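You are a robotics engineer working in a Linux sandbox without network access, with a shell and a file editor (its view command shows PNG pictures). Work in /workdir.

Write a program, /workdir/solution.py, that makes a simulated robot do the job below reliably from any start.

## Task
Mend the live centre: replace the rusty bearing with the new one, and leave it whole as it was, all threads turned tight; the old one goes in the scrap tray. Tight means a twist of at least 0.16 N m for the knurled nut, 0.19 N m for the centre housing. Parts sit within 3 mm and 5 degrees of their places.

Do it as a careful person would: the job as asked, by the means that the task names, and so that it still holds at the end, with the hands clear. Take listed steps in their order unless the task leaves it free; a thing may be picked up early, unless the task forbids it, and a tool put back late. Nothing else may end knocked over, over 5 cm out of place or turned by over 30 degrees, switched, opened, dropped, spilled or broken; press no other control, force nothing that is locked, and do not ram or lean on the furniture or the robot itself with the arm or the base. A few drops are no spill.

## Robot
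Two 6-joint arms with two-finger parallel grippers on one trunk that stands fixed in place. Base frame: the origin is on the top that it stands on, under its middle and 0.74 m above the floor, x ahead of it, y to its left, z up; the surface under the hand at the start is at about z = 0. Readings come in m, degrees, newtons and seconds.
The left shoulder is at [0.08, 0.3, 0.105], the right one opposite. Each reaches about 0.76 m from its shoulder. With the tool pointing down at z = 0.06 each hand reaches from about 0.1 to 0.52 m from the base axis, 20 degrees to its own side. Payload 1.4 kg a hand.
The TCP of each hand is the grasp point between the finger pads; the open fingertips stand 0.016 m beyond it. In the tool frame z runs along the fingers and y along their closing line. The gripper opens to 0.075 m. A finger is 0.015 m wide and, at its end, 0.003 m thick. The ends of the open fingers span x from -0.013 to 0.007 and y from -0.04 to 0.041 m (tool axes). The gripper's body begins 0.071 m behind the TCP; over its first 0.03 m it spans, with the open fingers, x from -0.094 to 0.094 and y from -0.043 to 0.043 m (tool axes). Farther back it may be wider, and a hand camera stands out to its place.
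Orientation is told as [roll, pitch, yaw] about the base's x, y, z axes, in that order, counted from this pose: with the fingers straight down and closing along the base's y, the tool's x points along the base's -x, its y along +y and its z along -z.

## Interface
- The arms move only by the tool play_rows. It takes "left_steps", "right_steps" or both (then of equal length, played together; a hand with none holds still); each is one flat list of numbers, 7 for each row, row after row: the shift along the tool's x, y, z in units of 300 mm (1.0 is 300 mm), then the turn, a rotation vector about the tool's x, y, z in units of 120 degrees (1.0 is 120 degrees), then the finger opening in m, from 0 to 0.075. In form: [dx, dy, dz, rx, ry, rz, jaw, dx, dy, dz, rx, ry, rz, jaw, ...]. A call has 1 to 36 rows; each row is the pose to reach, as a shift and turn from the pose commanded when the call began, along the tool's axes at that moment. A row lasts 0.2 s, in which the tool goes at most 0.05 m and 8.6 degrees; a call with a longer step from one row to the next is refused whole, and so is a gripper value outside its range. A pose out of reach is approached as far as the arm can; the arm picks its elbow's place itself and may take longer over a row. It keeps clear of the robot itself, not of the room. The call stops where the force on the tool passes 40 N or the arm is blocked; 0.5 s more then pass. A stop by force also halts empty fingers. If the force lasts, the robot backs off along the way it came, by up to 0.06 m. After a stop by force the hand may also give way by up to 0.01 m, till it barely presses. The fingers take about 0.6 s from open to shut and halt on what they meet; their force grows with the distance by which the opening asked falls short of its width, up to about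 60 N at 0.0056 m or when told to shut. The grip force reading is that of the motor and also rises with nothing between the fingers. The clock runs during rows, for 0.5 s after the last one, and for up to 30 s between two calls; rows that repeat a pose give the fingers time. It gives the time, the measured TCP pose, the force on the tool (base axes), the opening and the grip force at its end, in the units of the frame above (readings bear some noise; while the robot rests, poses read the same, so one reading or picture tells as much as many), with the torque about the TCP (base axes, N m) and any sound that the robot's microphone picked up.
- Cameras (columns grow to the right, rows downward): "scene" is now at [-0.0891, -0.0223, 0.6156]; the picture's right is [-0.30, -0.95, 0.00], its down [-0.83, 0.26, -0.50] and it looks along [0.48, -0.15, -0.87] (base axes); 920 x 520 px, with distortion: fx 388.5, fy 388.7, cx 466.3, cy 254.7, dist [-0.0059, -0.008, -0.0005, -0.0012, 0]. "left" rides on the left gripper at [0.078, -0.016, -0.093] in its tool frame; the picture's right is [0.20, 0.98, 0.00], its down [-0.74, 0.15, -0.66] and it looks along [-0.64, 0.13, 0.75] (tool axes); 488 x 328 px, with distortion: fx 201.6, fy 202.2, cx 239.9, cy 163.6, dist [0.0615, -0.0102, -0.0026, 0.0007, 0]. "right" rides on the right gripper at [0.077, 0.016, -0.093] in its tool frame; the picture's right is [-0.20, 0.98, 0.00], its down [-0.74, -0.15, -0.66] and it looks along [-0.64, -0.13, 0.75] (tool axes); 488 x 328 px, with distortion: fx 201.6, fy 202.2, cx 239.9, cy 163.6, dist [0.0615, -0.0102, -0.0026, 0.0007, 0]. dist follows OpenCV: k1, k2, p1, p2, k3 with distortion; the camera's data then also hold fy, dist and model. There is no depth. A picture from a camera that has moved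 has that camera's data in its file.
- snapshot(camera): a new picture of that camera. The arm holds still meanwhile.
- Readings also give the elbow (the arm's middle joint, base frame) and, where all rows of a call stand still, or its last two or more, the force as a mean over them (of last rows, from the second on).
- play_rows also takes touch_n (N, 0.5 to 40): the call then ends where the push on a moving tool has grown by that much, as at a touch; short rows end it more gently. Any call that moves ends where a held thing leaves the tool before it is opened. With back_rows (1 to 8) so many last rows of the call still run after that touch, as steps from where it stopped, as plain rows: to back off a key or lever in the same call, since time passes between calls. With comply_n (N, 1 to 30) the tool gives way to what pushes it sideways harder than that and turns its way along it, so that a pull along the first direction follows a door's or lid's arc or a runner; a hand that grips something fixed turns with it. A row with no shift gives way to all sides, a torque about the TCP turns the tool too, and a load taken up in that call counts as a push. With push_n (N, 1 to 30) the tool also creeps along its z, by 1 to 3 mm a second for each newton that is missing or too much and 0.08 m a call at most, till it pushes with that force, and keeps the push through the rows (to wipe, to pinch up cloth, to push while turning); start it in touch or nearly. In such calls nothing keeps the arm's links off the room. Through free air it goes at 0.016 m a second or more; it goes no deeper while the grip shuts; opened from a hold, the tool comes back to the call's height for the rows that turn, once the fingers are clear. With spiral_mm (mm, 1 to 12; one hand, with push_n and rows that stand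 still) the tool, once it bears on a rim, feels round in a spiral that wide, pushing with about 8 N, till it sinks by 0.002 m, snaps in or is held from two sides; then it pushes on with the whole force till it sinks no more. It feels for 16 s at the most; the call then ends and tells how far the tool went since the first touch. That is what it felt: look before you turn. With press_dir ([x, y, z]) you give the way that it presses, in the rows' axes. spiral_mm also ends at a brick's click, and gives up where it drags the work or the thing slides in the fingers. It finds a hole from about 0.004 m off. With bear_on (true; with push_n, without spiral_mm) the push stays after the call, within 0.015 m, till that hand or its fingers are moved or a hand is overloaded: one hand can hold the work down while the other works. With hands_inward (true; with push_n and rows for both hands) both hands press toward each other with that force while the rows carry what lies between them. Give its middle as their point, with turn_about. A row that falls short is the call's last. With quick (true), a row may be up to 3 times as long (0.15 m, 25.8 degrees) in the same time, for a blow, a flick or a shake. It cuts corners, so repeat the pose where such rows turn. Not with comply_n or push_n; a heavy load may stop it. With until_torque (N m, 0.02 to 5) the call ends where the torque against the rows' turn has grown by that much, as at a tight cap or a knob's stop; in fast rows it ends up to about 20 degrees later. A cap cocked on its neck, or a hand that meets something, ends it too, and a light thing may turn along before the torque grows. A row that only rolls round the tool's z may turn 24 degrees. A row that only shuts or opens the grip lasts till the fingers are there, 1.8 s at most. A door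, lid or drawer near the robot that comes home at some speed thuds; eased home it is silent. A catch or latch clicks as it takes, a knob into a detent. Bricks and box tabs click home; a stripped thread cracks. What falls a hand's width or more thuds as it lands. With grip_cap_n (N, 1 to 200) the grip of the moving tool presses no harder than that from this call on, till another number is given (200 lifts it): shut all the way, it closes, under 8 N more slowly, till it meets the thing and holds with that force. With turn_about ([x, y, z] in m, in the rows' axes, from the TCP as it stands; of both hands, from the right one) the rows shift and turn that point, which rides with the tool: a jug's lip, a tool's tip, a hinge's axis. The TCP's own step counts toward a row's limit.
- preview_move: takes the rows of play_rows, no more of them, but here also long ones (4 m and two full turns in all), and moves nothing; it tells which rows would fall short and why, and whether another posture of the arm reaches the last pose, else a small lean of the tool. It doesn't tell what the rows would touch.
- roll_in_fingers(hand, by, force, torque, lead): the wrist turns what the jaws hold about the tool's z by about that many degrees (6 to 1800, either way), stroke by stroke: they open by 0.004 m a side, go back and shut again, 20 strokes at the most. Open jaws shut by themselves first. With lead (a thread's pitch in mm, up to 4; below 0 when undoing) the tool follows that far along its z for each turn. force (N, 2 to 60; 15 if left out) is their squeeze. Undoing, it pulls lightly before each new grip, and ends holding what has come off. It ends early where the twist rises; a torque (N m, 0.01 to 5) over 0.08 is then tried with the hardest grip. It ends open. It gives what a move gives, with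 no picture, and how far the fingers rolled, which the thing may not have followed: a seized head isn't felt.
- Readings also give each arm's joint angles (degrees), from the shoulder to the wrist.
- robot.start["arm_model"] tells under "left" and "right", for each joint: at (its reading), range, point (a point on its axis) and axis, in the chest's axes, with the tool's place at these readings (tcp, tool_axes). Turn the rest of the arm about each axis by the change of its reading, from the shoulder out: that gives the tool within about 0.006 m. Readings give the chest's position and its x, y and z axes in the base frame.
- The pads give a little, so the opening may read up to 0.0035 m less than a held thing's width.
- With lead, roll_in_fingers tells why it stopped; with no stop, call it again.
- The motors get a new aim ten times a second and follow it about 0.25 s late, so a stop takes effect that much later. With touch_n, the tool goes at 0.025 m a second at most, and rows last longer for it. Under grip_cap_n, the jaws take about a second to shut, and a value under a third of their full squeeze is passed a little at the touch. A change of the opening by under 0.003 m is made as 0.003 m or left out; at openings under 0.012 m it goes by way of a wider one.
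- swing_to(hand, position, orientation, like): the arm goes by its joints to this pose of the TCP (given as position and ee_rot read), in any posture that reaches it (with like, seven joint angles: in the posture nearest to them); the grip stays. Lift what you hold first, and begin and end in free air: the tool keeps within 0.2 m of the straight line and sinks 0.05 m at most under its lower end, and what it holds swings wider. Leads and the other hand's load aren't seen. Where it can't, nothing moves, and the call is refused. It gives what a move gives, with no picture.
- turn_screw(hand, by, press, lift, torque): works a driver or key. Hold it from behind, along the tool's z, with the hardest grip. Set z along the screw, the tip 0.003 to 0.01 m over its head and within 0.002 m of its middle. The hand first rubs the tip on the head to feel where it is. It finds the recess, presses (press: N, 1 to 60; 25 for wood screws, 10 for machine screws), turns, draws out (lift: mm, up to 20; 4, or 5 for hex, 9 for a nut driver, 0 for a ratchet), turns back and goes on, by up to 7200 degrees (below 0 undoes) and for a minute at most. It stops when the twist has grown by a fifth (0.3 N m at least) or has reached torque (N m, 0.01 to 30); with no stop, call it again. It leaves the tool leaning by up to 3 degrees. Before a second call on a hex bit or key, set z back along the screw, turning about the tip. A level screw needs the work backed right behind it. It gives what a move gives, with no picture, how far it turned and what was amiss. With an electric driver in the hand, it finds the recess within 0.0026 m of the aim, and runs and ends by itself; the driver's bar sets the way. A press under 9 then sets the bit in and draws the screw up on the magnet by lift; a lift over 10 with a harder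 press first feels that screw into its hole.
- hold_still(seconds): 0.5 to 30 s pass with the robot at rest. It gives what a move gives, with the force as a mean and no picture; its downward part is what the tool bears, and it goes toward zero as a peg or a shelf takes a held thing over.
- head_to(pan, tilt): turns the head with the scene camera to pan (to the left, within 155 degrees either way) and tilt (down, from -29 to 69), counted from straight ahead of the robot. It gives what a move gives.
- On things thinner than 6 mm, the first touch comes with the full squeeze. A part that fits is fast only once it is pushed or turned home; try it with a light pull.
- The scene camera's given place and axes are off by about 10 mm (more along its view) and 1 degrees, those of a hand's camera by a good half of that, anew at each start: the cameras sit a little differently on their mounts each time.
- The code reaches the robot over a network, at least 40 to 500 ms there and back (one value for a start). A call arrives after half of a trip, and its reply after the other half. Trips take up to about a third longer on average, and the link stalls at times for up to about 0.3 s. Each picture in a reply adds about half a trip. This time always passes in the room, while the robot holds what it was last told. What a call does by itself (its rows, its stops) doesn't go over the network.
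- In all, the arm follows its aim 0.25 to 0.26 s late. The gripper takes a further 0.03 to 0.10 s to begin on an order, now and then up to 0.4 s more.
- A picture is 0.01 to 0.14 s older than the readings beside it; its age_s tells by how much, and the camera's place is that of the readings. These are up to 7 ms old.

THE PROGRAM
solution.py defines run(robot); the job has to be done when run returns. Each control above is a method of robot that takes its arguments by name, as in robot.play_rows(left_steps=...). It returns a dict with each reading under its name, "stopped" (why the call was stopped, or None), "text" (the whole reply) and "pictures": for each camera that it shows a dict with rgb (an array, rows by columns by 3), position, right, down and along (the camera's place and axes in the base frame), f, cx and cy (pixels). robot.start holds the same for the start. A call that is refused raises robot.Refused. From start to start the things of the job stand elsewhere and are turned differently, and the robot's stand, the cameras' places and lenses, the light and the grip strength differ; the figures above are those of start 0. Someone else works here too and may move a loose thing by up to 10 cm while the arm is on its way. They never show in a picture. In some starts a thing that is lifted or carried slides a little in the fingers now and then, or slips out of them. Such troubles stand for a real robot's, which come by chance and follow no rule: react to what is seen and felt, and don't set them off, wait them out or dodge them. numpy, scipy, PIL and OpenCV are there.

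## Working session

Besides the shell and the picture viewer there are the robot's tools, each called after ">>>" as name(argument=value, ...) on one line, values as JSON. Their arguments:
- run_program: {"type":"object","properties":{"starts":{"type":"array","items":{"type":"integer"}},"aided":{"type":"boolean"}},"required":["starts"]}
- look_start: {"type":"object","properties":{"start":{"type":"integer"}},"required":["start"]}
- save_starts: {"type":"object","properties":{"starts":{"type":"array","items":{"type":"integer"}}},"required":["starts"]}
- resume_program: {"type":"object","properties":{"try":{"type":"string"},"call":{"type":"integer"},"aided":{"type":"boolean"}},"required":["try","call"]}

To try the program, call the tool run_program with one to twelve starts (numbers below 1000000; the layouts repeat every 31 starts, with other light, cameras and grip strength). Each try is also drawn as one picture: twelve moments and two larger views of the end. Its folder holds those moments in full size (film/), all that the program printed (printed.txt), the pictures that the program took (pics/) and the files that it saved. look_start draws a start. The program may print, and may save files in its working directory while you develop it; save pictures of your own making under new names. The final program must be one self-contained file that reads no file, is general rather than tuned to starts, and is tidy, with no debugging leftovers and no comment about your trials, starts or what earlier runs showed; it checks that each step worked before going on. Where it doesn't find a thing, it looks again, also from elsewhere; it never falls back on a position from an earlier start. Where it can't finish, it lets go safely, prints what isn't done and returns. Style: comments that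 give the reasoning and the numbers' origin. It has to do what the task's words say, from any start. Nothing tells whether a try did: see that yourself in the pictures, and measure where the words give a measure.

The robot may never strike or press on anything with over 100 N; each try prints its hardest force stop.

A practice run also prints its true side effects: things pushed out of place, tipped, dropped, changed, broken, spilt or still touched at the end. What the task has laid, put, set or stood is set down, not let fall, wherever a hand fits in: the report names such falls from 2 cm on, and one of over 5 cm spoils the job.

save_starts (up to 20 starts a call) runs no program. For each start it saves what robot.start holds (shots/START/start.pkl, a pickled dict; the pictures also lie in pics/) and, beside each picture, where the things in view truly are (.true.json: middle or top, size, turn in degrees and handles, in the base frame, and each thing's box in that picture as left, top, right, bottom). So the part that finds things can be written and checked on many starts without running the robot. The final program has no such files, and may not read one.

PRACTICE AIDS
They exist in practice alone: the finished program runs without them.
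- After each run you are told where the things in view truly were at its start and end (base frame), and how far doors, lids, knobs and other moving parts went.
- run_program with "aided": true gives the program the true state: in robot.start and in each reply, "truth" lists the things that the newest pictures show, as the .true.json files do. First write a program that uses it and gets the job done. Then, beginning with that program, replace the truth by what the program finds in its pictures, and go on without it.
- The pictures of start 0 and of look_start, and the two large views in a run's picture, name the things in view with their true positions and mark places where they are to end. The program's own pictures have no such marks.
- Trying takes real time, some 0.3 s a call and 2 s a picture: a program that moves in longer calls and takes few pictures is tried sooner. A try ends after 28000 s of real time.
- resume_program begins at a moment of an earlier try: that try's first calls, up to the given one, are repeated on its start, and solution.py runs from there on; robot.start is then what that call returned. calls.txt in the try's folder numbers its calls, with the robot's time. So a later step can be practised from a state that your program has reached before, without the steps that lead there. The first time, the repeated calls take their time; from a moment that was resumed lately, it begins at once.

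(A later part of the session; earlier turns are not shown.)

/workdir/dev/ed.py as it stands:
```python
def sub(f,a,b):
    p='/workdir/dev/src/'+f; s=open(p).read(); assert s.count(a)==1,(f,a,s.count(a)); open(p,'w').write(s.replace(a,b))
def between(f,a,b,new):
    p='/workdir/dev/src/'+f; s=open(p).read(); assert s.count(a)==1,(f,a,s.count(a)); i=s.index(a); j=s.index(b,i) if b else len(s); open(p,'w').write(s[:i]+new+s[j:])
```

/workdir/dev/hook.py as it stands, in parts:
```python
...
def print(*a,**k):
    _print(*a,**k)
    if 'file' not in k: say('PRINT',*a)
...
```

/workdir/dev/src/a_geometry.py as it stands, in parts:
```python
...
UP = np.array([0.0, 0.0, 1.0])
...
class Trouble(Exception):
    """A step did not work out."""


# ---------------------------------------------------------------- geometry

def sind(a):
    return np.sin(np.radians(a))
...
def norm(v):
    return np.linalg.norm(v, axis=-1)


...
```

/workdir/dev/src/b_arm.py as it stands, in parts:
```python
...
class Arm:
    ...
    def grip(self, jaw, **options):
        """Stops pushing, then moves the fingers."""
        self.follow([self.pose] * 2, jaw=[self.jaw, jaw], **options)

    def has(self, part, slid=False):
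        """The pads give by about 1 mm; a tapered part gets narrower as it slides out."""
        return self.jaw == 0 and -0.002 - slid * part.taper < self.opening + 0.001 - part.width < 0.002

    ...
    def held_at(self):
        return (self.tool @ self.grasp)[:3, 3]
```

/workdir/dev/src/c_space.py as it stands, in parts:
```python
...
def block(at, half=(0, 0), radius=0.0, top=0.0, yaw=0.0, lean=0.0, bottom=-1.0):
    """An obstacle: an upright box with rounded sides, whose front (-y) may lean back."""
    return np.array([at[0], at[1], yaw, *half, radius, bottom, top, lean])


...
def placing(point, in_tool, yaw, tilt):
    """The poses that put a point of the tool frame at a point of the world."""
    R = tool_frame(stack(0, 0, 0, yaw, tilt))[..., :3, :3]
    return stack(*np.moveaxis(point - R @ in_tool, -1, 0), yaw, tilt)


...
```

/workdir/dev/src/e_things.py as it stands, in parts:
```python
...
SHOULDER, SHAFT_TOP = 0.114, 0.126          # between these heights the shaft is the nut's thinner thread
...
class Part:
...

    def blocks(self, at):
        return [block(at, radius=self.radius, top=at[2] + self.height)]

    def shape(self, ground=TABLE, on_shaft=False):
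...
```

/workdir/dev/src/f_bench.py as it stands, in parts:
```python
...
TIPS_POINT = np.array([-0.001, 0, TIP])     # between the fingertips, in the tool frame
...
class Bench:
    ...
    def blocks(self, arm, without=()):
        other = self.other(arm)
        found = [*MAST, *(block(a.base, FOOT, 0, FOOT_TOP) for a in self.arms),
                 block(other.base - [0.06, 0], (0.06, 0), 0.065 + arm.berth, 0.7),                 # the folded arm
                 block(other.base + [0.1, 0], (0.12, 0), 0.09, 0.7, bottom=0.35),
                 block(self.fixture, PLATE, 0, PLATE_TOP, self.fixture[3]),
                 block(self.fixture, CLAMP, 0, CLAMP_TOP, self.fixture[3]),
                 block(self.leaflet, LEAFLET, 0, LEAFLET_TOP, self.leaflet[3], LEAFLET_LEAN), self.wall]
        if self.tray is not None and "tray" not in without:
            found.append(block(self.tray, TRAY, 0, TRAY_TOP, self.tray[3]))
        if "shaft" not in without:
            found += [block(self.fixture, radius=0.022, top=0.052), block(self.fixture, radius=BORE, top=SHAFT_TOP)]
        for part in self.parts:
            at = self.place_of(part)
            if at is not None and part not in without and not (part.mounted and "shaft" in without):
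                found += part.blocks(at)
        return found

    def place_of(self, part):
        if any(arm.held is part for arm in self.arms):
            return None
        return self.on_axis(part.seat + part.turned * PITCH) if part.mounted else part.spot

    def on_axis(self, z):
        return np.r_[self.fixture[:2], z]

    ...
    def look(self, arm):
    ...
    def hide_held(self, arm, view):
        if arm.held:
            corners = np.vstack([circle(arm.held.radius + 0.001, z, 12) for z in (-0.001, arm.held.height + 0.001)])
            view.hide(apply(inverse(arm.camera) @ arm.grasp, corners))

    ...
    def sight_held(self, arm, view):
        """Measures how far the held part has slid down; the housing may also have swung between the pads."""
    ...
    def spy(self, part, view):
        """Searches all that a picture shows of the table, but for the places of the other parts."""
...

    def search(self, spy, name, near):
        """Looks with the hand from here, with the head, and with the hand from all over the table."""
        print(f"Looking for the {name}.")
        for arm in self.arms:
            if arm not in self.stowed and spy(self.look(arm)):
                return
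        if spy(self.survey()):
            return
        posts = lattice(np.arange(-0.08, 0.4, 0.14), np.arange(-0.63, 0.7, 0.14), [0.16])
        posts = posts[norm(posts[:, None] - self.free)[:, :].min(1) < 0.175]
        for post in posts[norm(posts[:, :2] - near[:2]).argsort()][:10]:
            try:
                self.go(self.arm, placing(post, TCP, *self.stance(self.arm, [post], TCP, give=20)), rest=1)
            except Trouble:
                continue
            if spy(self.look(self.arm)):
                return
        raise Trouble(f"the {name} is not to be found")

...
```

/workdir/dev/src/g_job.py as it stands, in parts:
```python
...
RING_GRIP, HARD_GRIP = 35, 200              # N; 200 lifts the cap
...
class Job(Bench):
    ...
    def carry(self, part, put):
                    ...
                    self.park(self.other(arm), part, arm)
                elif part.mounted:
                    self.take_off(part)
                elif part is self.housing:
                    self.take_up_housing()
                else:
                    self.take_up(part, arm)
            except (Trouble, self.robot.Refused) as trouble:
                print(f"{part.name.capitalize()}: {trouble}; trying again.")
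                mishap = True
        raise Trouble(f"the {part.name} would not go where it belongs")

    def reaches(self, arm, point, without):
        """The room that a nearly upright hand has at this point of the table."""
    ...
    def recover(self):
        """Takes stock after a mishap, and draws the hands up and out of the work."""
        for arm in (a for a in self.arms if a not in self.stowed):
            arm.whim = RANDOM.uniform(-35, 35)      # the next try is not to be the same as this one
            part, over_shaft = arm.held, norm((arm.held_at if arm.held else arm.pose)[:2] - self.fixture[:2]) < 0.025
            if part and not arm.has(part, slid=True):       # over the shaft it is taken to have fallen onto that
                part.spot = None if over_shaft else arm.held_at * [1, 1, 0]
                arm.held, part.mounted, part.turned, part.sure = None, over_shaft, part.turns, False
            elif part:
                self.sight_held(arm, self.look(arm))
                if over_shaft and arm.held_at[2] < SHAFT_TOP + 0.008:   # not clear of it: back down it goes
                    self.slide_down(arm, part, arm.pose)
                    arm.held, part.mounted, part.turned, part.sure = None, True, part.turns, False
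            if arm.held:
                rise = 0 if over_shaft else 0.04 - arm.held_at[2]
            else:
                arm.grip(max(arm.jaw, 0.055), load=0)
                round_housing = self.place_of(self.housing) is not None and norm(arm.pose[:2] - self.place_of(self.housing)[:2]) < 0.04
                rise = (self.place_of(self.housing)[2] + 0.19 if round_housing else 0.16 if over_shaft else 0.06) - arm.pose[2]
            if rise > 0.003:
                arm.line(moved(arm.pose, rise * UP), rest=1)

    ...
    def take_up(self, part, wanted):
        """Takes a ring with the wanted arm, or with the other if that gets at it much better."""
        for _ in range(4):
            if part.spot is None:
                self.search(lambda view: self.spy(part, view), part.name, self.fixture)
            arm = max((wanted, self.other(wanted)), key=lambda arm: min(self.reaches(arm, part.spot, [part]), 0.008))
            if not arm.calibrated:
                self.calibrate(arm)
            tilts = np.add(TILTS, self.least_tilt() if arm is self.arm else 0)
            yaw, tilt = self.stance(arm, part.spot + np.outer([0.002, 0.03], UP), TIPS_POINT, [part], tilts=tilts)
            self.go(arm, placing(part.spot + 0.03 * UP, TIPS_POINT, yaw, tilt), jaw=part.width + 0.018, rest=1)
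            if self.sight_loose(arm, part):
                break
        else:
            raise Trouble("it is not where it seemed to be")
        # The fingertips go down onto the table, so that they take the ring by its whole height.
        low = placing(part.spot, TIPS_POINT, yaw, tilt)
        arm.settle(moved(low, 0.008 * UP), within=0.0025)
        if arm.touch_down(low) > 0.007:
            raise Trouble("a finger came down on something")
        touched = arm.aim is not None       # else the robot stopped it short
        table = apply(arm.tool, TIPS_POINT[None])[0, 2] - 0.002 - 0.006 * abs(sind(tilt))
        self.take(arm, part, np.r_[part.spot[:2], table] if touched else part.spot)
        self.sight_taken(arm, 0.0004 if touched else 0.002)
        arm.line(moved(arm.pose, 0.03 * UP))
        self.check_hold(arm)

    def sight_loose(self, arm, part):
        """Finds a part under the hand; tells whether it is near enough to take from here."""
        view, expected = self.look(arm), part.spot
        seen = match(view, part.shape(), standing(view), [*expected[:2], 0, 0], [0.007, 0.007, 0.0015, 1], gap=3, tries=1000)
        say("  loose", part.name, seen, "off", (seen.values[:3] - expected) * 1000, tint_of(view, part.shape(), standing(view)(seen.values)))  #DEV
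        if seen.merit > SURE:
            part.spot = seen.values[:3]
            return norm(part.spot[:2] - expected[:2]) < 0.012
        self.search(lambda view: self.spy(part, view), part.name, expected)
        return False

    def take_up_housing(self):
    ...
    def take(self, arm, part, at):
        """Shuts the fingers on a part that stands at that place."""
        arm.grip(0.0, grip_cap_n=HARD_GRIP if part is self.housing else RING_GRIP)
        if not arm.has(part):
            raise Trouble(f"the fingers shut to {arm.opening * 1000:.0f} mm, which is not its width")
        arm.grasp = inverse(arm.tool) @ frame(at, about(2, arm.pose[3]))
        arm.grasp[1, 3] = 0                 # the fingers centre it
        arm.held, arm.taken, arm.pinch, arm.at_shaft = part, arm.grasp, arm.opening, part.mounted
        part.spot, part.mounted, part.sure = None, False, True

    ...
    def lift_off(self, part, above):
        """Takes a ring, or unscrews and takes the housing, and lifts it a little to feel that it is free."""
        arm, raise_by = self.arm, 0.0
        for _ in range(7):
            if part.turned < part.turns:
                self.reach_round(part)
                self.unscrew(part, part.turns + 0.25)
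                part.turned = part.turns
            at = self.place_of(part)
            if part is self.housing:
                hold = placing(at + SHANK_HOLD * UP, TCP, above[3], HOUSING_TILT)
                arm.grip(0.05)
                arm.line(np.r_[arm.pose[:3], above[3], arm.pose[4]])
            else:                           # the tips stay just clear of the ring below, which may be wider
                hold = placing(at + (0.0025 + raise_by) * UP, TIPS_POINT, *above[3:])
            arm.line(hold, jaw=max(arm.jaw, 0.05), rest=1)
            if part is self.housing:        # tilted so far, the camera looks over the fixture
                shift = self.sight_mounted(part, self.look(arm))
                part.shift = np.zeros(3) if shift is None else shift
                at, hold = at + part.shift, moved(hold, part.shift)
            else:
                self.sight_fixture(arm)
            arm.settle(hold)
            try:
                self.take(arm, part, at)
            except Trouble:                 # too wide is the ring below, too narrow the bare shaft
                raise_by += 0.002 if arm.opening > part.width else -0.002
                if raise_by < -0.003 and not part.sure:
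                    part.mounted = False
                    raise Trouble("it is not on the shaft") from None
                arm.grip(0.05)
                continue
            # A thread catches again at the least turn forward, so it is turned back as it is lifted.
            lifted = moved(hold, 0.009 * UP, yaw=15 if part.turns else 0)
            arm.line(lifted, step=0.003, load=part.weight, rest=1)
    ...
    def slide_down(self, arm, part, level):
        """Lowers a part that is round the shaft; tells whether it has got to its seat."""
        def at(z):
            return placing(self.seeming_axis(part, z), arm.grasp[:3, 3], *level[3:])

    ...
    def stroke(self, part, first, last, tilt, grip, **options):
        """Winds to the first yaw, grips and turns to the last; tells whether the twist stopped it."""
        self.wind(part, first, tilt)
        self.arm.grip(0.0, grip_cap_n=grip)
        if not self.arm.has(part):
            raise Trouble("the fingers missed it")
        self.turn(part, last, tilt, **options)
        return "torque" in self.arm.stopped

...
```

```bash
cd /workdir/dev; cat src/d_vision.py; cat hook.py build.py dry.py ed.py
```

```text
from c_space import *


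# ---------------------------------------------------------------- seeing

# What an outline point expects: any change, a darker or a lighter inside, bare table outside,
# or the thing's own hue inside.
ANY, DARK, LIGHT, TABLE, HUE = 0, 1, -1, 2, 3
# A tint is the log of a colour over the table's, as lightness, red against blue, and green.
# Taken so, it is the same under every light and colour cast.
TINT_AXES = np.array([[1 / 3, 1 / 3, 1 / 3], [1, 0, -1], [-0.5, 1, -0.5]], np.float32)


def likeness(tints, tint, slack):
    return np.exp(-0.5 * (((tints - np.float32(tint)) / np.float32(slack)) ** 2).sum(-1))


class View:
    """A picture with the frame of its camera."""

    def __init__(self, picture):
        axes, _, turn = np.linalg.svd(np.array([picture[k] for k in ("right", "down", "along")], float).T)
        self.frame = frame(np.array(picture["position"], float), axes @ turn)
        self.focal = np.array([picture["f"], picture.get("fy", picture["f"])])
        self.centre = np.array([picture["cx"], picture["cy"]])
        self.lens = picture.get("dist", [0] * 5)
        self.rgb = cv2.GaussianBlur(picture["rgb"].astype(np.float32), (0, 0), 0.6)
        self.tints = np.log(cv2.GaussianBlur(self.rgb, (0, 0), 0.6) + 8) @ TINT_AXES.T
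        self.layers = np.dstack([self.tints, np.zeros_like(self.tints[..., 0])])    # fourth: is it table?
        self.open = np.ones(self.rgb.shape[:2], np.float32)                         # 0 behind the hand

    def pixels(self, points):
        """Where points of the camera's frame show."""
        depth = np.maximum(points[..., 2], 1e-3)
        x, y = points[..., 0] / depth, points[..., 1] / depth
        k1, k2, p1, p2, k3 = self.lens
        r = np.minimum(x * x + y * y, 3)
        gain = 1 + r * (k1 + r * (k2 + r * k3))
        return stack(x * gain + 2 * p1 * x * y + p2 * (r + 2 * x * x),
                     y * gain + 2 * p2 * x * y + p1 * (r + 2 * y * y)) * self.focal + self.centre

    def project(self, points):
        return self.pixels(apply(inverse(self.frame), points))

    def sample(self, image, pixels):
        flat = pixels.reshape(-1, 2).astype(np.float32)
        rows = np.resize(flat, (len(flat) // 1000 + 1, 1000, 2))    # remap wants a picture's shape
        values = cv2.remap(image, rows, None, cv2.INTER_LINEAR, borderMode=cv2.BORDER_CONSTANT)
        return values.reshape(-1, *image.shape[2:])[:len(flat)].reshape(pixels.shape[:-1] + image.shape[2:])

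    def shows(self, pixels):
        return self.sample(cv2.erode(self.open, np.ones((5, 5)), borderValue=0), pixels) > 0.5

    def hide(self, points):
        """Marks the hull of these points of the camera's frame as hidden."""
        cv2.fillConvexPoly(self.open, cv2.convexHull(self.pixels(points).clip(-4e3, 4e3).astype(np.int32)), 0)

    def learn_table(self, points, usual=None):
        """Takes the table's colour from points of which most lie on it; too few leave the usual one."""
        pixels = self.project(points)
        pixels = pixels[self.shows(pixels)][:150]
        self.table = np.median(self.sample(self.tints, pixels), 0) if len(pixels) > 15 or usual is None else usual
        self.layers[..., :3] = self.tints - self.table
        self.layers[..., 3] = likeness(self.layers[..., :3], (-0.15, -0.01, 0), (0.55, 0.10, 0.055))

    def outline(self, placed, edges):
        """The pixels of outline points and their outward normals in the picture."""
        at, along, out = (self.pixels(apply(placed, edges[:, :3] + 1e-4 * step))
                          for step in (0, edges[:, 3:6], edges[:, 6:9]))
        normal = (along - at)[..., ::-1] * [1, -1]
        normal *= (np.sign(((out - at) * normal).sum(-1)) / (norm(normal) + 1e-12))[..., None]
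        return at, normal

    def nearest_edges(self, at, normal, kind, hue, reach):
        """How many pixels along each normal the best edge lies, and how strong it is."""
        t = np.arange(-reach - 1, reach + 1.01, 0.5)
        line, beside = at[:, None] + normal[:, None] * t[:, None], (normal[:, ::-1] * [1, -1])[:, None]
        profile = sum(self.sample(self.rgb, line + k * beside) for k in (-1, 0, 1)) / 3
        slope, t, kind = profile[:, 2:] - profile[:, :-2], t[2:-2], kind[:, None]
        rise = np.select([np.abs(kind) == 1, kind == HUE], [kind * slope.mean(-1), -slope @ (hue @ TINT_AXES)], np.sqrt((slope ** 2).mean(-1)))
        before, peak, after = rise[:, :-2], rise[:, 1:-1], rise[:, 2:]
        merit = np.sqrt(np.maximum(peak, 0)) * np.exp(-(t / reach) ** 2) * (peak >= before) * (peak > after)
        best = np.arange(len(at)), merit.argmax(1)
        shift = t[best[1]] + 0.25 * (before - after)[best] / np.minimum((before - 2 * peak + after)[best], -1e-6)
        found = (merit[best] > 0) & (peak[best] > 2.5)                  # grain stays below 2.5 grey levels
        return np.where(found, shift, 0), np.where(found, peak[best], 0)


def straight(a, b, out, n, kind, margin=0.08):
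    """Outline points, as rows of place, direction, outward direction and kind."""
    a, b = np.array(a, float), np.array(b, float)
    return np.c_[a + (b - a) * np.linspace(margin, 1 - margin, n)[:, None], np.tile([*(b - a) / norm(b - a), *out, kind], (n, 1))]


def circle(radius, z, n, first=0, last=None):
    angles = np.linspace(first, first + 360 - 360 / n if last is None else last, n)
    return stack(radius * cosd(angles), radius * sind(angles), z)


def arc(radius, z, first, last, n, kind, out=(1, 0)):
    radial = circle(1, 0, n, first, last)
    return np.c_[radial * radius + z * UP, np.cross(UP, radial), radial * out[0] + UP * out[1], np.full(n, kind)]


def flanks(eye, radius, bottom, top, n, kind):
    angle = np.degrees(np.arccos(radius / max(norm(eye[:2]), radius)))
    return np.vstack([straight(e * radius + UP * bottom, e * radius + UP * top, e, n, kind)
                      for e in circle(1, 0, 2, -angle, angle)])


def box_outline(eye, half, top, bottom, n, kind):
    """Against its ground a box shows the lower edges of its near sides and the upper of the others."""
    sides = []
    for k, out in enumerate(circle(1, 0, 4)):
        middle = out * half[k % 2] + UP * (bottom if eye @ out > half[k % 2] else top)
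        along = np.cross(UP, out) * half[1 - k % 2]
        sides.append(straight(middle - along, middle + along, out, n, kind))
    return np.vstack(sides)


def unhidden(edges, eye, blocks):
    rays = edges[:, None, :3] + (eye - edges[:, None, :3]) * np.linspace(0.02, 0.6, 30)[:, None]
    return edges[distances(rays, blocks).min((1, 2)) > 0]


@dataclass
class Shape:
    """How a thing looks: its outline as seen from an eye point, and spots of a known tint."""
    outline: callable
    spots: np.ndarray = None
    tint: tuple = (0, 0, 0)
    slack: tuple = (0.5, 0.3, 0.15)
    round: bool = False

    @property
    def hue(self):
        return np.r_[0, self.tint[1:]] / max(norm(self.tint[1:]), 1e-6)

    def facing(self, placed):
        """A round thing's frame is turned so that its x points to the camera."""
        if not self.round:
            return placed
        eye = -(placed[..., None, :3, 3] @ placed[..., :3, :3])[..., 0, :]
        return placed @ frame(np.zeros(3), about(2, atand(eye[..., 1], eye[..., 0])))


@dataclass
class Match:
    values: np.ndarray
    doubt: np.ndarray
    outline: float                          # the share of the outline that lies on an edge
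    contrast: float                         # 1 if all of it parts the colours that it should
    colour: float                           # 1 if all spots have the right tint

    def __str__(self):  #DEV
        return f"[{self.merit:.2f}: o{self.outline:.2f} c{self.contrast:.2f} t{self.colour:.2f}] {np.round(self.values, 4).tolist()}"  #DEV
  #DEV
    @property
    def merit(self):
        return min(self.outline, 1.5 * self.contrast, 2 * self.colour)


def colour_score(view, shape, placed):
    if shape.spots is None:
        return np.ones(placed.shape[:-2])
    pixels = view.pixels(apply(placed, shape.spots))
    shown = view.shows(pixels)
    like = likeness(view.sample(view.layers, pixels)[..., :3], shape.tint, shape.slack)
    return (like * shown).sum(-1) / np.maximum(shown.sum(-1), len(shape.spots) / 2)


def contrast_score(view, shape, edges, placed, gap):
    at, normal = view.outline(placed, edges)
    step = view.sample(view.layers, at + gap * normal) - view.sample(view.layers, at - gap * normal)
    kind, shown = edges[:, 9], view.shows(at)
    score = np.select([kind == TABLE, kind == ANY, kind == HUE],
                      [step[..., 3] / 0.8, norm(step[..., :3]) / 0.5, -step[..., :3] @ shape.hue / (0.55 * norm(shape.tint[1:]) + 1e-6)],
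                      kind * step[..., 0] / 0.5)
    return (score.clip(-1, 1) * shown).sum(-1) / np.maximum(shown.sum(-1), len(edges) / 2)


def match(view, shape, place, guess, doubt, gap=3.0, tries=600):
    """Fits a shape to the picture; place(values) gives its frames in the camera's.

    A random search within the doubt (a covariance, or deviations) finds it to a pixel or two;
    least squares on the nearest edges, weighed against the guess, then settles it.
    """
    doubt = np.diag(np.square(doubt)) if np.ndim(doubt) == 1 else doubt
    values, trust, root = np.array(guess, float), np.linalg.inv(doubt), np.linalg.cholesky(doubt)

    def edges_at(values):
        return shape.outline(inverse(shape.facing(place(values)))[:3, 3])

    for scale, share in ((1.3, 1), (0.5, 0.8), (0.2, 0.6)):
        some = values + scale * RANDOM.normal(size=(int(tries * share ** 2), len(values))) @ root.T
        some[0] = values
        placed = shape.facing(place(some))
        score = contrast_score(view, shape, edges_at(values), placed, max(gap * share, 1.3)) + 0.5 * colour_score(view, shape, placed)
        values = some[np.argmax(score - 0.006 * ((some - guess) @ trust * (some - guess)).sum(1))]
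    for reach in (gap + 0.5, gap, 2, 1.5, 1.5):
        edges = edges_at(values)
        at, normal = view.outline(shape.facing(place(values)), edges)
        shown = view.shows(at)
        shift, strength = view.nearest_edges(at, normal, edges[:, 9], shape.hue, reach)
        # Neighbours err alike, so an outline counts as 40 points good to half a pixel.
        weight = shown * np.minimum(strength / 10, 1) / (1 + (shift / (0.25 * reach + 0.1)) ** 2) * 40 / len(edges) / 0.25
        steps = 1e-3 * np.sqrt(np.diag(doubt))
        shifted = view.pixels(apply(shape.facing(place(values + np.diag(steps))), edges[:, :3]))
        slopes = ((shifted - at) * normal).sum(-1) / steps[:, None]
        after = np.linalg.inv(slopes * weight @ slopes.T + trust)
        values = values + after @ (slopes * weight @ shift - trust @ (values - guess))
    placed, on_edge = shape.facing(place(values)), (np.abs(shift) < 0.8) & (strength > 0) & shown
    view.drawn = getattr(view, "drawn", []) + [(at[shown], on_edge[shown])]  #DEV
    return Match(values, after, on_edge.sum() / max(shown.sum(), len(edges) / 2),
                 float(contrast_score(view, shape, edges, placed, gap)), float(colour_score(view, shape, placed)))


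def standing(view):
    """place() for things that stand upright at [x, y, z, yaw]."""
    return lambda v: inverse(view.frame) @ frame(v[..., :3], about(2, v[..., 3]))


def sweep(view, shape, places, doubt, gap=2.0, keep=3):
    """The best match among many [x, y, z, yaw]; they are sifted by colour, then by outline."""
    place, edges = standing(view), shape.outline(np.array([0.2 * shape.round, 0, 0.5]))
    ground = edges[edges[:, 9] == TABLE][::3]
    ground = ground[:, :3] + (0.006 + 1.5 * doubt[0]) * ground[:, 6:9] if len(ground) else shape.spots * [2.3, 2.3, 0]

    def sift(some):
        placed = shape.facing(place(some))
        return colour_score(view, shape, placed) * view.sample(view.layers[..., 3], view.pixels(apply(placed, ground))).mean(-1)

    colour = np.concatenate([sift(some) for some in np.array_split(places, len(places) // 20000 + 1)])
    order = np.argsort(-colour)[:2000]
    places = places[order]
    score = contrast_score(view, shape, edges, shape.facing(place(places)), gap + 0.5) + colour[order]
    matches = []
    for _ in range(keep):
        best = places[np.argmax(score)]
        matches.append(match(view, shape, place, best, doubt, gap, tries=300))
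        score[norm(places[:, :2] - best[:2]) < 0.02] = -9
    return max(matches, key=lambda m: m.outline + m.contrast + 2 * m.colour)
# ---- development harness
import pickle as _pk, time as _time, traceback as _tb, copy as _copy
np.set_printoptions(precision=2,suppress=True,linewidth=220)
_OUT=[None]; _LAST={'clock':0,'n':0,'truth':None,'pic':0}
def say(*a):
    if _OUT[0] is None: _OUT[0]=open('out.txt','w')
    print(*a,file=_OUT[0],flush=True)
_print=print
def print(*a,**k):
    _print(*a,**k)
    if 'file' not in k: say('PRINT',*a)
def _pack(r):
    r=dict(r); r['pictures']={k:{**v,'rgb':cv2.imencode('.png',v['rgb'])[1]} for k,v in (r.get('pictures') or {}).items()}; return r
def _unpack(r):
    r=dict(r); r['pictures']={k:{**v,'rgb':cv2.imdecode(v['rgb'],-1)} for k,v in r['pictures'].items()}; return r
def truth(name):
    for t in _LAST['truth'] or []:
        if name in t['name']: return t
_VIEWS=[]
def keep_view(v,name):
    flush_views(); _VIEWS.append((v,f"v{_LAST['n']:03d}_{name}.jpg"))
def flush_views():
    import os,sys; sys.path.insert(0,'/workdir/dev'); import viz
    os.makedirs('views',exist_ok=True)
    while _VIEWS:
        v,n=_VIEWS.pop(); viz.save(viz.draw(v,2),'views/'+n)
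def tint_of(view,shape,placed):
    px=view.pixels(apply(shape.facing(placed),shape.spots)); ok=view.shows(px)
    return 'tint '+str(np.median(view.sample(view.layers,px)[ok],0)[:3]) if ok.any() else ''
def check_held(arm):
    key={'knurled nut':'nut','green seal':'seal','red bearing':'red','distance ring':'distance','thrust race':'thrust','brass spacer':'brass'}.get(arm.held.name,arm.held.name); t=truth(key)
    if t:
        M=arm.tool@arm.grasp; c=M[:3,3]+M[:3,2]*arm.held.height/2; say('  held est-true mm',(c-t['centre'])*1000,'tilt est',round(np.degrees(np.arccos(M[2,2])),1),'true',t['tilt'])
class Logged:
    def __init__(s,robot,write=True):
        s.robot=robot; s.start=robot.start; s.Refused=robot.Refused; s.f=open('log.pkl','wb') if write else None; s.keep('start',{},robot.start); s.seen={}
    def keep(s,name,kw,r):
        if s.f: _pk.dump((name,kw,_pack(r)),s.f); s.f.flush()
        if r.get('truth'): _LAST['truth']=r['truth']
    def __getattr__(s,name):
        def call(**kw):
            try: r=getattr(s.robot,name)(**kw)
            except s.Refused as e:
                say('   REFUSED',name,str(e)[:300])
                if s.f: _pk.dump((name,kw,{'refused':str(e),'pictures':{}}),s.f)
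                raise
            s.keep(name,kw,r); _LAST['n']+=1; _LAST['clock']=r.get('clock',_LAST['clock'])
            extra=[l for l in r['text'].split('\n') if l and not l.startswith(('left_','right_','clock','chest','head pan','truth','right joints allow','left joints allow','stops so far'))]
            side='left' if 'left_steps' in kw or kw.get('hand')=='left' else 'right'
            if name=='snapshot': say(f"    #{_LAST['n']} snapshot {kw['camera']}")
            elif side+'_position' in r: say(f"    #{_LAST['n']} t={r['clock']} {name[:5]} {side[0]} n={len(kw.get(side+'_steps',[]))//7} p={(np.array(r[side+'_position'])*1000).round(1).tolist()} e={r[side+'_ee_rot']} F={r[side+'_contact_force']} Tz={r[side+'_ft_torque'][2]} o={r[side+'_opening']} g={r[side+'_grip_force']}",extra or '')
            for t in r.get('truth') or []:
                if 'centre' in t:
                    v=(t['centre'],t.get('tilt')); o=s.seen.get(t['name'])
                    if o is None or np.abs(np.subtract(o[0],v[0])).max()>0.0011 or abs((o[1] or 0)-(v[1] or 0))>1:
                        s.seen[t['name']]=v; say(f"        T {t['name']} {t['centre']} tilt {t.get('tilt')} z {t.get('foot_top_z')}")
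            return r
        return call
_run=run
def run(robot):
    t=_time.time(); c=_time.process_time()
    try: _run(Logged(robot))
    except Exception: say(_tb.format_exc()); raise
    finally: flush_views(); say('END sim',_LAST['clock'],'calls',_LAST['n'],'real',round(_time.time()-t),'cpu',round(_time.process_time()-c))
"""build.py final | dev [extra.py]: joins dev/src/*.py into solution.py"""
import sys,glob,re
mode=sys.argv[1]; out=''
for f in sorted(glob.glob('/workdir/dev/src/[a-z]_*.py')):
    s=open(f).read(); s=re.sub(r'^from [a-z]_\w+ import \*\n','',s,flags=re.M)
    if mode=='final': s=re.sub(r'^.*#DEV\n','',s,flags=re.M)
    out+=s
if mode!='final':
    for f in sys.argv[2:]: out+='\n\n'+open(f).read()
    out+='\n\n'+open('/workdir/dev/hook.py').read()
open('/workdir/solution.py','w').write(out); compile(out,'solution.py','exec'); print(len(out.splitlines()),'lines')
"""Kinematic dry run of the whole job: python3 dev/dry.py [-v] starts..."""
import sys,glob,pickle,json,time,builtins,traceback; sys.path[:0]=['/workdir/dev','/workdir/dev/src']
from logs import load
V='-v' in sys.argv; 
builtins.say=(lambda *a:print(*a)) if V else (lambda *a:None); builtins.keep_view=lambda *a:None; builtins.tint_of=lambda *a:''; builtins.check_held=lambda a:None
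import g_job,b_arm
from g_job import *
np.set_printoptions(precision=3,suppress=True,linewidth=200)
class Robot:
    class Refused(Exception): pass
    def __init__(s,k):
        d=sorted(glob.glob(f'/workdir/runs/017_start{k}')+glob.glob(f'/workdir/runs/019_start{k}')+glob.glob(f'/workdir/runs/020_start{k}')+glob.glob(f'/workdir/runs/02[3-9]_start{k}'))
        for x in d[::-1]:
            L=load(x); P=[l[2] for l in L if l[0]=='snapshot' and 'scene' in l[2]['pictures']]
            if P: break
        s.start=L[0][2]; s.pic=P[0]; s.k=k
    def head_to(s,**k): pass
    def snapshot(s,**k): return s.pic
class FV:
    layers=np.ones((2,2,4))
    def project(s,p): return p
    def sample(s,im,p): return np.ones(len(p))
J=[None]; S={}
def follow(arm,q,jaw=None,rest=0,load=None,**o):
    job=J[0]; poses=arm.placed(q,arm.error)[:,:3,3]; n=len(q)
    arm.stopped=''
    if 'until_torque' in o and J[0].now.turned<0: arm.stopped='torque'; return False
    dense=np.vstack([np.linspace(a,b,5)[1:] for a,b in zip([arm.q,*q],q)])
    near=[p for p in job.parts if p.spot is not None and norm(poses[:,:2]-p.spot[:2]).min()<0.01]
    w=near+(['shaft'] if norm(poses[:,:2]-job.fixture[:2]).max()<0.04 else [])+(['tray'] if job.tray is not None and norm(poses[:,:2]-job.tray[:2]).max()<0.03 else [])
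    bl=job.blocks(arm,w); c,r=body(arm,dense); D=distances(c,bl)-r[:,None]; k=np.unravel_index(D.argmin(),D.shape)
    sc=self_clearance(arm,dense).min(); lim=np.minimum(dense-arm.chain.limits[0],arm.chain.limits[1]-dense).min(0)
    who=[f.name for f in traceback.extract_stack() if f.filename.endswith(('g_job.py','f_bench.py'))][2:] or ['stow']
    S['rows']+=n+rest+4; S['calls']+=1
    if D.min()<0.006 or sc<0.001 or lim.min()<1.5: S['warn'].append(f"{S['step']} {'/'.join(who)} room {D.min()*1000:.0f} (start {D[0].min()*1000:.0f}) ball {k[1]} block {k[2]} self {sc*1000:.0f} lim j{lim.argmin()+1} {lim.min():.1f}")
    if job.housing.spot is not None and job.housing not in w: S['hous']=min(S['hous'],(distances(c,job.housing.blocks(job.housing.spot))-r[:,None]).min())
    arm.q=q[-1]; arm.aim=arm.q; arm.way=np.zeros(6); arm.miss=np.zeros(6)
    if jaw is not None: arm.jaw=float(np.ravel(jaw)[-1])
    if load is not None: arm.load=load
    return True
Arm.steer=follow; Arm.has=lambda s,p,slid=0:s.jaw==0
def touch(s,pose,beyond=0): s.line(pose,step=0.008,rest=1); return 0.0
Arm.touch_down=touch
class Dry(Job):
    def look(s,arm): S['looks']+=1; return FV()
    def sight_fixture(s,arm): arm.calibrated=True; return s.look(arm)
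    def sight_held(s,*a): return True
    def sight_mounted(s,part,view,*a): return np.zeros(3)
    def watch(s): pass
    def gauge(s,arm): pass
    def is_bare(s,*a): return True
    def sight_loose(s,arm,part): s.look(arm); return True
    def spy_tray(s,view): return True if isinstance(view,FV) else Job.spy_tray(s,view)
    def map_table(s):
        Job.map_table(s)
        if s.robot.k==0: s.tray=np.array([0.15,-0.49,0,92])
    def start_thread(s,*a): return True
    def stroke(s,part,first,last,*a,**k):
        s.now=part; t=part.turned; r=Job.stroke(s,part,first,last,*a,**k)
        if r: part.turned=0
        return r
    def swing(s,part):
        r=Job.swing(s,part); S['swing'][part.name[:3]]=tuple(map(int,r)); return r
    def carry(s,part,put):
        S['step']=f'{part.name}:{put.__name__}'; return Job.carry(s,part,put)
    def recover(s): raise RuntimeError('recover')
    def set_down(s,arm,part,spot,*a):
        S['spots'].append((part.name[:3],arm.side[0],*(spot[:2]*1000).round().astype(int).tolist())); Job.set_down(s,arm,part,spot,*a)
if __name__=='__main__':
  for k in [int(a) for a in sys.argv[1:] if a!='-v'] or range(31):
    S.update(rows=0,calls=0,looks=0,warn=[],step='',swing={},hous=9,spots=[]); t=time.time()
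    job=J[0]=Dry(Robot(k)); g_job.print=(lambda *a: print('   ',*a) if 'is tight' not in a[0] else None)
    try: job.mend(); res='ok'
    except Exception as e: res=f"FAIL {S['step']} {e} "+' '.join(f'{f.name}:{f.lineno}' for f in traceback.extract_tb((e.__context__ or e).__traceback__))
    print(k,job.arm and job.arm.side,res,f"t~{S['rows']*0.2:.0f} calls {S['calls']} looks {S['looks']} cpu {time.time()-t:.0f} swing {S['swing']} hous {S['hous']*1000:.0f} {[x for x in S['spots'] if x[0] in('cen','new','rus')]}")
    if V: print(S['spots'])
    for w in S['warn'][:(99 if V else 4)]: print('      ',w)
def sub(f,a,b):
    p='/workdir/dev/src/'+f; s=open(p).read(); assert s.count(a)==1,(f,a,s.count(a)); open(p,'w').write(s.replace(a,b))
def between(f,a,b,new):
    p='/workdir/dev/src/'+f; s=open(p).read(); assert s.count(a)==1,(f,a,s.count(a)); i=s.index(a); j=s.index(b,i) if b else len(s); open(p,'w').write(s[:i]+new+s[j:])
```

```bash
cd /workdir/runs; ls -d 03*_start68; grep -v "^    #" 031_start68/out.txt | cut -c1-220 | sed -n 14,70p
```

```text
030_start68grep: 031_start68/out.txt: No such file or directory
```

```bash
cd /workdir/runs; grep -n "PRINT" 030_start68/out.txt | head -20; n=$(grep -n "PRINT" 030_start68/out.txt | head -1 | cut -d: -f1); sed -n "$((n-22)),$((n+30))p" 030_start68/out.txt | cut -c1-250
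```

```text
74:PRINT Centre housing: it slid in the fingers; trying again.
84:PRINT Centre housing: the centre housing slipped out; trying again.
97:PRINT Looking for the centre housing.
137:PRINT Centre housing: the centre housing is not to be found; trying again.
151:PRINT Looking for the centre housing.
191:PRINT Centre housing: the centre housing is not to be found; trying again.
203:PRINT Looking for the centre housing.
241:PRINT Centre housing: the centre housing is not to be found; trying again.
252:PRINT Centre housing: the arm was stopped on its way; trying again.
265:PRINT Looking for the centre housing.
301:PRINT Centre housing: the centre housing is not to be found; trying again.
312:PRINT Centre housing: the arm was stopped on its way; trying again.
321:PRINT Centre housing: the arm was stopped on its way; trying again.
332:PRINT Looking for the centre housing.
379:PRINT Centre housing: the centre housing is not to be found; trying again.
389:PRINT Looking for the centre housing.
437:PRINT Centre housing: the centre housing is not to be found; trying again.
447:PRINT Looking for the centre housing.
495:PRINT Centre housing: the centre housing is not to be found; trying again.
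505:PRINT Looking for the centre housing.
    #23 t=49.4 play_ r n=11 p=[209.3, -155.6, 162.8] e=[-2.1, -2.3, 150.5] F=[1.4, 1.1, 2.6] Tz=-0.07 o=0.0228 g=52.1 
        T centre housing [0.212, -0.156, 0.128] tilt 0 z [0.05, 0.206]
  stroke turned 2.38 by 218 
    #24 t=53.0 play_ r n=14 p=[210.4, -153.2, 164.7] e=[1.1, 2.1, -67.2] F=[2.6, 1.0, 1.8] Tz=0.01 o=0.042 g=0.0 
  wound off [-0.59  0.22  0.57]
    #25 t=54.4 play_ r n=3 p=[210.8, -152.9, 164.4] e=[1.0, 2.1, -67.6] F=[-1.2, -1.9, 1.4] Tz=0.0 o=0.0228 g=52.1 
    #26 t=57.2 play_ r n=11 p=[208.9, -154.8, 163.7] e=[-2.0, -2.2, 150.6] F=[2.6, 1.7, 2.4] Tz=-0.09 o=0.0228 g=52.0 
  stroke turned 2.98 by 218 
    #27 t=60.6 play_ r n=13 p=[211.8, -154.1, 166.0] e=[1.6, 1.8, -54.8] F=[0.7, 1.8, 1.7] Tz=0.06 o=0.0418 g=0.0 
  wound off [0.04 0.21 1.07]
    #28 t=62.0 play_ r n=3 p=[212.3, -153.7, 165.0] e=[1.0, 1.8, -55.3] F=[-2.0, -1.1, 0.2] Tz=0.03 o=0.0228 g=52.1 
    #29 t=64.8 play_ r n=11 p=[207.0, -156.6, 163.6] e=[-1.7, -2.3, 150.6] F=[1.1, 1.4, 0.1] Tz=-0.06 o=0.0228 g=52.4 
  stroke turned 3.55 by 206 
    #30 t=66.3 play_ r n=3 p=[207.0, -155.9, 162.5] e=[-1.0, -2.4, 151.9] F=[-1.5, -0.8, -2.5] Tz=0.02 o=0.0499 g=0.0 
    #31 t=69.1 play_ r n=11 p=[208.1, -155.8, 161.7] e=[2.0, -0.9, 43.0] F=[-2.8, -1.9, -2.0] Tz=0.02 o=0.0499 g=0.0 
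    #32 t=70.7 play_ r n=5 p=[208.8, -154.5, 173.8] e=[3.1, -36.5, 40.9] F=[1.4, -0.1, 1.9] Tz=0.06 o=0.0499 g=0.2 
    #33 snapshot right
  mounted centre housing [0.89: o0.89 c0.88 t0.83] [0.2135, -0.1539, 0.0512, 0.0] off [0.54 1.7  0.23] tint [-1.27 -0.1  -0.02]
    #34 t=72.1 play_ r n=3 p=[209.3, -150.4, 167.9] e=[2.7, -34.9, 42.1] F=[-0.3, -0.7, 1.6] Tz=-0.03 o=0.0499 g=0.0 
    #35 t=73.3 play_ r n=3 p=[209.7, -152.8, 172.9] e=[2.6, -36.5, 41.9] F=[0.8, 1.5, 2.5] Tz=-0.04 o=0.0499 g=0.0 
    #36 t=74.7 play_ r n=3 p=[210.0, -153.2, 172.8] e=[2.4, -36.5, 42.0] F=[0.3, 1.5, 2.0] Tz=-0.03 o=0.0221 g=52.5 
    #37 t=76.3 play_ r n=5 p=[218.5, -141.8, 201.3] e=[0.6, -41.7, 58.5] F=[-3.1, -0.2, -0.6] Tz=-0.02 o=0.0185 g=51.9 
PRINT Centre housing: it slid in the fingers; trying again.
=== centre housing: park
    #38 snapshot right
  held centre housing [0.34: o0.34 c0.38 t0.37] [-0.0024, 0.0011, -0.0039, -0.0054, -0.3188, -0.0] tint [-0.7   0.16  0.03]
  held centre housing [0.74: o0.76 c0.64 t0.37] [-0.023, 0.0018, -0.0149, 0.0028, 0.0491, -0.0] tint [-0.39  0.12  0.03]
  grasp [95.41  1.83 98.05] level at 37.9
  held est-true mm [ 1.22  0.96 11.8 ] tilt est 2.1 true 0
  housing spot [0.07 0.11 0.  ] 0.02497451663017273 0.05938541054725647
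  stance yaw_rel 60 tilt 38 room 31
    #39 t=79.9 play_ r n=13 p=[189.9, -1.3, 222.4] e=[-2.0, -45.9, 103.2] F=[-0.1, 0.6, -0.8] Tz=0.01 o=0.0 g=39.8 ['stopped in row 9 (right hand): the held thing left the tool; the commanded pose is now the measured one']
PRINT Centre housing: the centre housing slipped out; trying again.
=== centre housing: park
    #40 t=80.7 swing r n=0 p=[193.9, 8.0, 233.2] e=[-4.8, -48.6, 105.7] F=[-0.2, 0.8, -0.8] Tz=0.01 o=0.0 g=40.0 
    #41 t=82.3 play_ r n=3 p=[190.4, -2.2, 221.1] e=[0.8, -45.8, 101.2] F=[-2.4, -1.1, -3.0] Tz=-0.02 o=0.0552 g=0.1 
    #42 t=83.4 head_ r n=0 p=[190.5, -2.1, 221.0] e=[0.9, -45.8, 101.1] F=[-1.1, -1.2, -2.9] Tz=-0.01 o=0.0552 g=0.0 
    #43 snapshot scene
  feet [0.98: o0.98 c0.92 t1.00] [-0.0008, -0.005, -0.0204, 0.0018, -0.0042, 0.0069]
  watch [0.33: o0.33 c0.28 t0.22] [0.2034, -0.008, 0.0002, 0.0]
  spy centre housing [0.39: o0.39 c0.42 t0.76] [0.1464, -0.1279, 0.0, 0.0] tint [-0.92 -0.17 -0.04]
  stance yaw_rel 15 tilt 35 room 33
    #44 t=85.8 play_ r n=6 p=[193.0, -1.1, 191.8] e=[2.0, -17.1, 79.0] F=[-1.2, -2.4, -2.9] Tz=0.03 o=0.0602 g=0.1 
    #45 snapshot right
  loose centre housing [0.18: o0.18 c0.20 t0.32] [0.1921, -0.0034, -0.0007, 0.0] off [-6.01 -1.15 -0.71] tint [-0.29 -0.03 -0.01]
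PRINT Looking for the centre housing.
    #46 snapshot right
  spy centre housing [0.31: o0.31 c0.45 t0.91] [0.0825, 0.2214, 0.0006, 0.0] tint [-1.04 -0.19 -0.05]
    #47 t=89.2 play_ r n=10 p=[259.2, -247.6, 413.0] e=[5.2, -66.8, 10.9] F=[-1.0, 1.1, -1.4] Tz=0.04 o=0.0403 g=0.1 
    #48 t=90.3 head_ r n=0 p=[259.2, -247.6, 413.2] e=[5.3, -66.8, 10.8] F=[0.1, 0.8, -0.8] Tz=0.03 o=0.0403 g=0.0 
    #49 snapshot scene
  feet [0.98: o0.98 c0.92 t1.00] [-0.0008, -0.005, -0.0204, 0.0018, -0.0042, 0.0069]
  spy centre housing [0.43: o0.43 c0.44 t0.72] [0.1463, -0.1279, 0.0, 0.0] tint [-0.8  -0.17 -0.04]
```

```bash
cd /workdir/dev; cat > /tmp/w/e1.py <<'EOF'
import sys; sys.path.insert(0,'/workdir/dev')
from ed import *
sub('a_geometry.py','''    """A step did not work out."""
''','''    """A step did not work out."""


class Missed(Trouble):
    """The fingers shut on less than the part."""
''')
sub('g_job.py','''                print(f"{part.name.capitalize()}: {trouble}; trying again.")
                mishap = True
''','''                print(f"{part.name.capitalize()}: {trouble}; trying again.")
                mishap = True
                if isinstance(trouble, Missed) and part.mounted:    # missed twice, it is not on the shaft
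                    part.mounted, part.sure = part.sure, False
''')
between('g_job.py','''            part, over_shaft = arm.held, norm(''','''            if arm.held:
                rise = 0''','''            part = arm.held
            over_shaft = part and arm.at_shaft or norm((arm.held_at if part else arm.pose)[:2] - self.fixture[:2]) < 0.025
            if part and not arm.has(part, slid=True):
                part.spot, arm.held = arm.held_at * [1, 1, 0], None
                if over_shaft:
                    part.fall_on_shaft()
            elif part:
                self.sight_held(arm, self.look(arm))
                if over_shaft and arm.held_at[2] < SHAFT_TOP + 0.008:   # not clear of it: back down it goes
                    self.slide_down(arm, part, arm.pose)
                    arm.held = None
                    part.fall_on_shaft()
''')
sub('e_things.py','''    def blocks(self, at):
        return [block(at, radius=self.radius, top=at[2] + self.height)]
''','''    def fall_on_shaft(self):
        self.spot, self.mounted, self.turned, self.sure = None, True, self.turns, False

    def blocks(self, at):
        return [block(at, radius=self.radius, top=at[2] + self.height)]
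''')
sub('g_job.py','''            if part.spot is None:
                self.search(lambda view: self.spy(part, view), part.name, self.fixture)
''','''            if part.spot is None:
                self.find(part, self.fixture)
''')
sub('g_job.py','''        self.search(lambda view: self.spy(part, view), part.name, expected)
        return False
''','''        self.find(part, expected)
        return False

    def find(self, part, near):
        """Searches the table for a part; if it is not there, it may have fallen onto the shaft."""
        part.spot = None
        try:
            self.search(lambda view: self.spy(part, view), part.name, near, 0.25 if part is self.housing else 0.16)
        except Trouble:
            part.fall_on_shaft()
            raise
''')
sub('g_job.py','''        for _ in range(4):
            way = part.spot + np.outer(''','''        for _ in range(4):
            if part.spot is None:
                self.find(part, self.fixture)
            way = part.spot + np.outer(''')
sub('g_job.py','''        arm.grip(0.0, grip_cap_n=HARD_GRIP if part is self.housing else RING_GRIP)
        if not arm.has(part):
            raise Trouble(f"the fingers shut to {arm.opening * 1000:.0f} mm, which is not its width")
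''','''        arm.shut_on(part, HARD_GRIP if part is self.housing else RING_GRIP)
''')
sub('g_job.py','''        self.arm.grip(0.0, grip_cap_n=grip)
        if not self.arm.has(part):
            raise Trouble("the fingers missed it")
''','''        self.arm.shut_on(part, grip)
''')
sub('b_arm.py','''    def has(self, part, slid=False):''','''    def shut_on(self, part, force):
        self.grip(0.0, grip_cap_n=force)
        if not self.has(part):
            raise (Missed if self.opening < part.width else Trouble)(f"the fingers shut to {self.opening * 1000:.0f} mm, which is not its width")

    def has(self, part, slid=False):''')
between('g_job.py','''        arm, raise_by = self.arm, 0.0
''','''            if part.turned < part.turns:
                self.reach_round''','''        # A ring that fell may hang anywhere from the shaft's shoulder down.
        arm, raise_by = self.arm, 0.0 if part.sure or part.turns else SHOULDER - part.seat
        for _ in range(12):
''')
sub('g_job.py','''            at = self.place_of(part)
            if part is self.housing:
                hold''','''            at = self.place_of(part) + raise_by * UP
            if part is self.housing:
                hold''')
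sub('g_job.py','''placing(at + (0.0025 + raise_by) * UP, TIPS_POINT''','''placing(at + 0.0025 * UP, TIPS_POINT''')
between('g_job.py','''                raise_by += 0.002 if arm.opening''','''                arm.grip(0.05)
                continue''','''                raise_by += 0.002 if arm.opening > part.width else -np.clip(raise_by, 0.002, 0.015)
                if raise_by < -0.003:
                    raise
''')
sub('f_bench.py','''    def search(self, spy, name, near):''','''    def search(self, spy, name, near, height=0.16):''')
sub('f_bench.py','''np.arange(-0.63, 0.7, 0.14), [0.16])
        posts = posts[norm(posts[:, None] - self.free)[:, :].min(1) < 0.175]''','''np.arange(-0.63, 0.7, 0.14), [height])
        posts = posts[norm(posts[:, None, :2] - self.free[:, :2]).min(1) < 0.07]''')
EOF
python3 /tmp/w/e1.py; sed -i 's/    def sight_held(s,\*a): return True/    def sight_held(s,*a): return True\n    def sight_taken(s,*a): pass/' dry.py; grep -n "def lift_off" -A48 src/g_job.py
```

```text
273:    def lift_off(self, part, above):
274-        """Takes a ring, or unscrews and takes the housing, and lifts it a little to feel that it is free."""
275-        # A ring that fell may hang anywhere from the shaft's shoulder down.
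276-        arm, raise_by = self.arm, 0.0 if part.sure or part.turns else SHOULDER - part.seat
277-        for _ in range(12):
278-            if part.turned < part.turns:
279-                self.reach_round(part)
280-                self.unscrew(part, part.turns + 0.25)
281-                part.turned = part.turns
282-            at = self.place_of(part) + raise_by * UP
283-            if part is self.housing:
284-                hold = placing(at + SHANK_HOLD * UP, TCP, above[3], HOUSING_TILT)
285-                arm.grip(0.05)
286-                arm.line(np.r_[arm.pose[:3], above[3], arm.pose[4]])
287-            else:                           # the tips stay just clear of the ring below, which may be wider
288-                hold = placing(at + 0.0025 * UP, TIPS_POINT, *above[3:])
289-            arm.line(hold, jaw=max(arm.jaw, 0.05), rest=1)
290-            if part is self.housing:        # tilted so far, the camera looks over the fixture
291-                shift = self.sight_mounted(part, self.look(arm))
292-                part.shift = np.zeros(3) if shift is None else shift
293-                at, hold = at + part.shift, moved(hold, part.shift)
294-            else:
295-                self.sight_fixture(arm)
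296-            arm.settle(hold)
297-            try:
298-                self.take(arm, part, at)
299-            except Trouble:                 # too wide is the ring below, too narrow the bare shaft
300-                raise_by += 0.002 if arm.opening > part.width else -np.clip(raise_by, 0.002, 0.015)
301-                if raise_by < -0.003:
302-                    raise
303-                arm.grip(0.05)
304-                continue
305-            # A thread catches again at the least turn forward, so it is turned back as it is lifted.
306-            lifted = moved(hold, 0.009 * UP, yaw=15 if part.turns else 0)
307-            arm.line(lifted, step=0.003, load=part.weight, rest=1)
308-            self.check_hold(arm)
309-            if lifted[2] - arm.pose[2] < 0.005:
310-                return
311-            arm.held, part.mounted, part.turned = None, True, max(part.turns - 0.5, 0)
312-            arm.grip(0.05, load=0)
313-        raise Trouble("it does not come off")
314-
315-    def wind_off(self, part):
316-        """A nut that is let go at the end of its thread may spring off, so its last strokes pull it."""
317-        arm = self.arm
318-        self.reach_round(part)
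319-        low, high, tilt = self.unscrew(part, part.turns - 0.45)
320-        while part.turned < 2 * part.turns:
321-            self.wind(part, low, tilt)
```

```bash
cd /workdir/dev; cat > /tmp/w/e2.py <<'EOF'
import sys; sys.path.insert(0,'/workdir/dev')
from ed import *
sub('g_job.py','''        part.spot = None
        try:
            self.search(''','''        try:
            self.search(''')
between('g_job.py','''        # A ring that fell may hang anywhere''','''            if part.turned < part.turns:
                self.reach_round''','''        arm, raise_by = self.arm, 0.0
        # A ring that fell may hang anywhere from the shaft's shoulder down.
        hangs = [] if part.sure or part.turns else list(np.arange(SHOULDER, part.seat + part.height - 0.001, -0.015))
        for _ in range(7 + len(hangs)):
''')
sub('g_job.py','''            at = self.place_of(part) + raise_by * UP
''','''            at = self.on_axis(hangs[0]) if hangs else self.place_of(part) + raise_by * UP
''')
between('g_job.py','''                raise_by += 0.002 if arm.opening''','''                if raise_by < -0.003:''','''                raise_by += 0 if hangs else 0.002 if arm.opening > part.width else -0.002
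                hangs = hangs[1:]
''')
EOF
python3 /tmp/w/e2.py; python3 build.py dev; cd /workdir; (python3 dev/dry.py 9 14 4 2>&1 | cut -c1-260) & (python3 dev/dry.py 10 24 6 2>&1 | cut -c1-260); wait; cp -r dev/src /tmp/w/src_032
```

```text
1893 lines
9 right ok t~597 calls 298 looks 39 cpu 14 swing {'cen': (-120, 120, 0), 'knu': (-120, 120, 0)} hous 27 [('cen', 'r', 165, -540), ('rus', 'r', 204, -391)]
14 left ok t~605 calls 309 looks 42 cpu 14 swing {'cen': (-120, 125, 0), 'knu': (-120, 125, 0)} hous 20 [('cen', 'l', 225, 435), ('rus', 'l', 75, -105), ('rus', 'r', 201, -240)]
4 right ok t~586 calls 304 looks 39 cpu 13 swing {'cen': (-90, 90, 0), 'knu': (-125, 125, 0)} hous 20 [('cen', 'r', 240, -480), ('rus', 'r', 451, -381)]
       new bearing:mount take_up room 3 (start 6) ball 3 block 3 self 3 lim j3 29.1
       new bearing:mount take_up/take room 3 (start 3) ball 3 block 3 self 3 lim j3 29.1
       new bearing:mount take_up room 5 (start 5) ball 3 block 3 self 4 lim j4 26.4
       new bearing:mount mount/hover/go/travel room 2 (start 7) ball 0 block 12 self 12 lim j4 7.1
10 right ok t~633 calls 325 looks 39 cpu 15 swing {'cen': (-65, 60, 8), 'knu': (-115, 115, 0)} hous 26 [('cen', 'r', 300, -600), ('rus', 'r', 148, -489)]
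24 right ok t~614 calls 308 looks 42 cpu 15 swing {'cen': (-115, 115, 0), 'knu': (-125, 125, 0)} hous 22 [('cen', 'r', 165, -615), ('rus', 'r', 200, -441), ('new', 'l', 105, -15)]
6 right ok t~594 calls 304 looks 39 cpu 14 swing {'cen': (-90, 90, 0), 'knu': (-125, 125, 0)} hous 20 [('cen', 'r', -150, -90), ('rus', 'r', 453, -384)]
```

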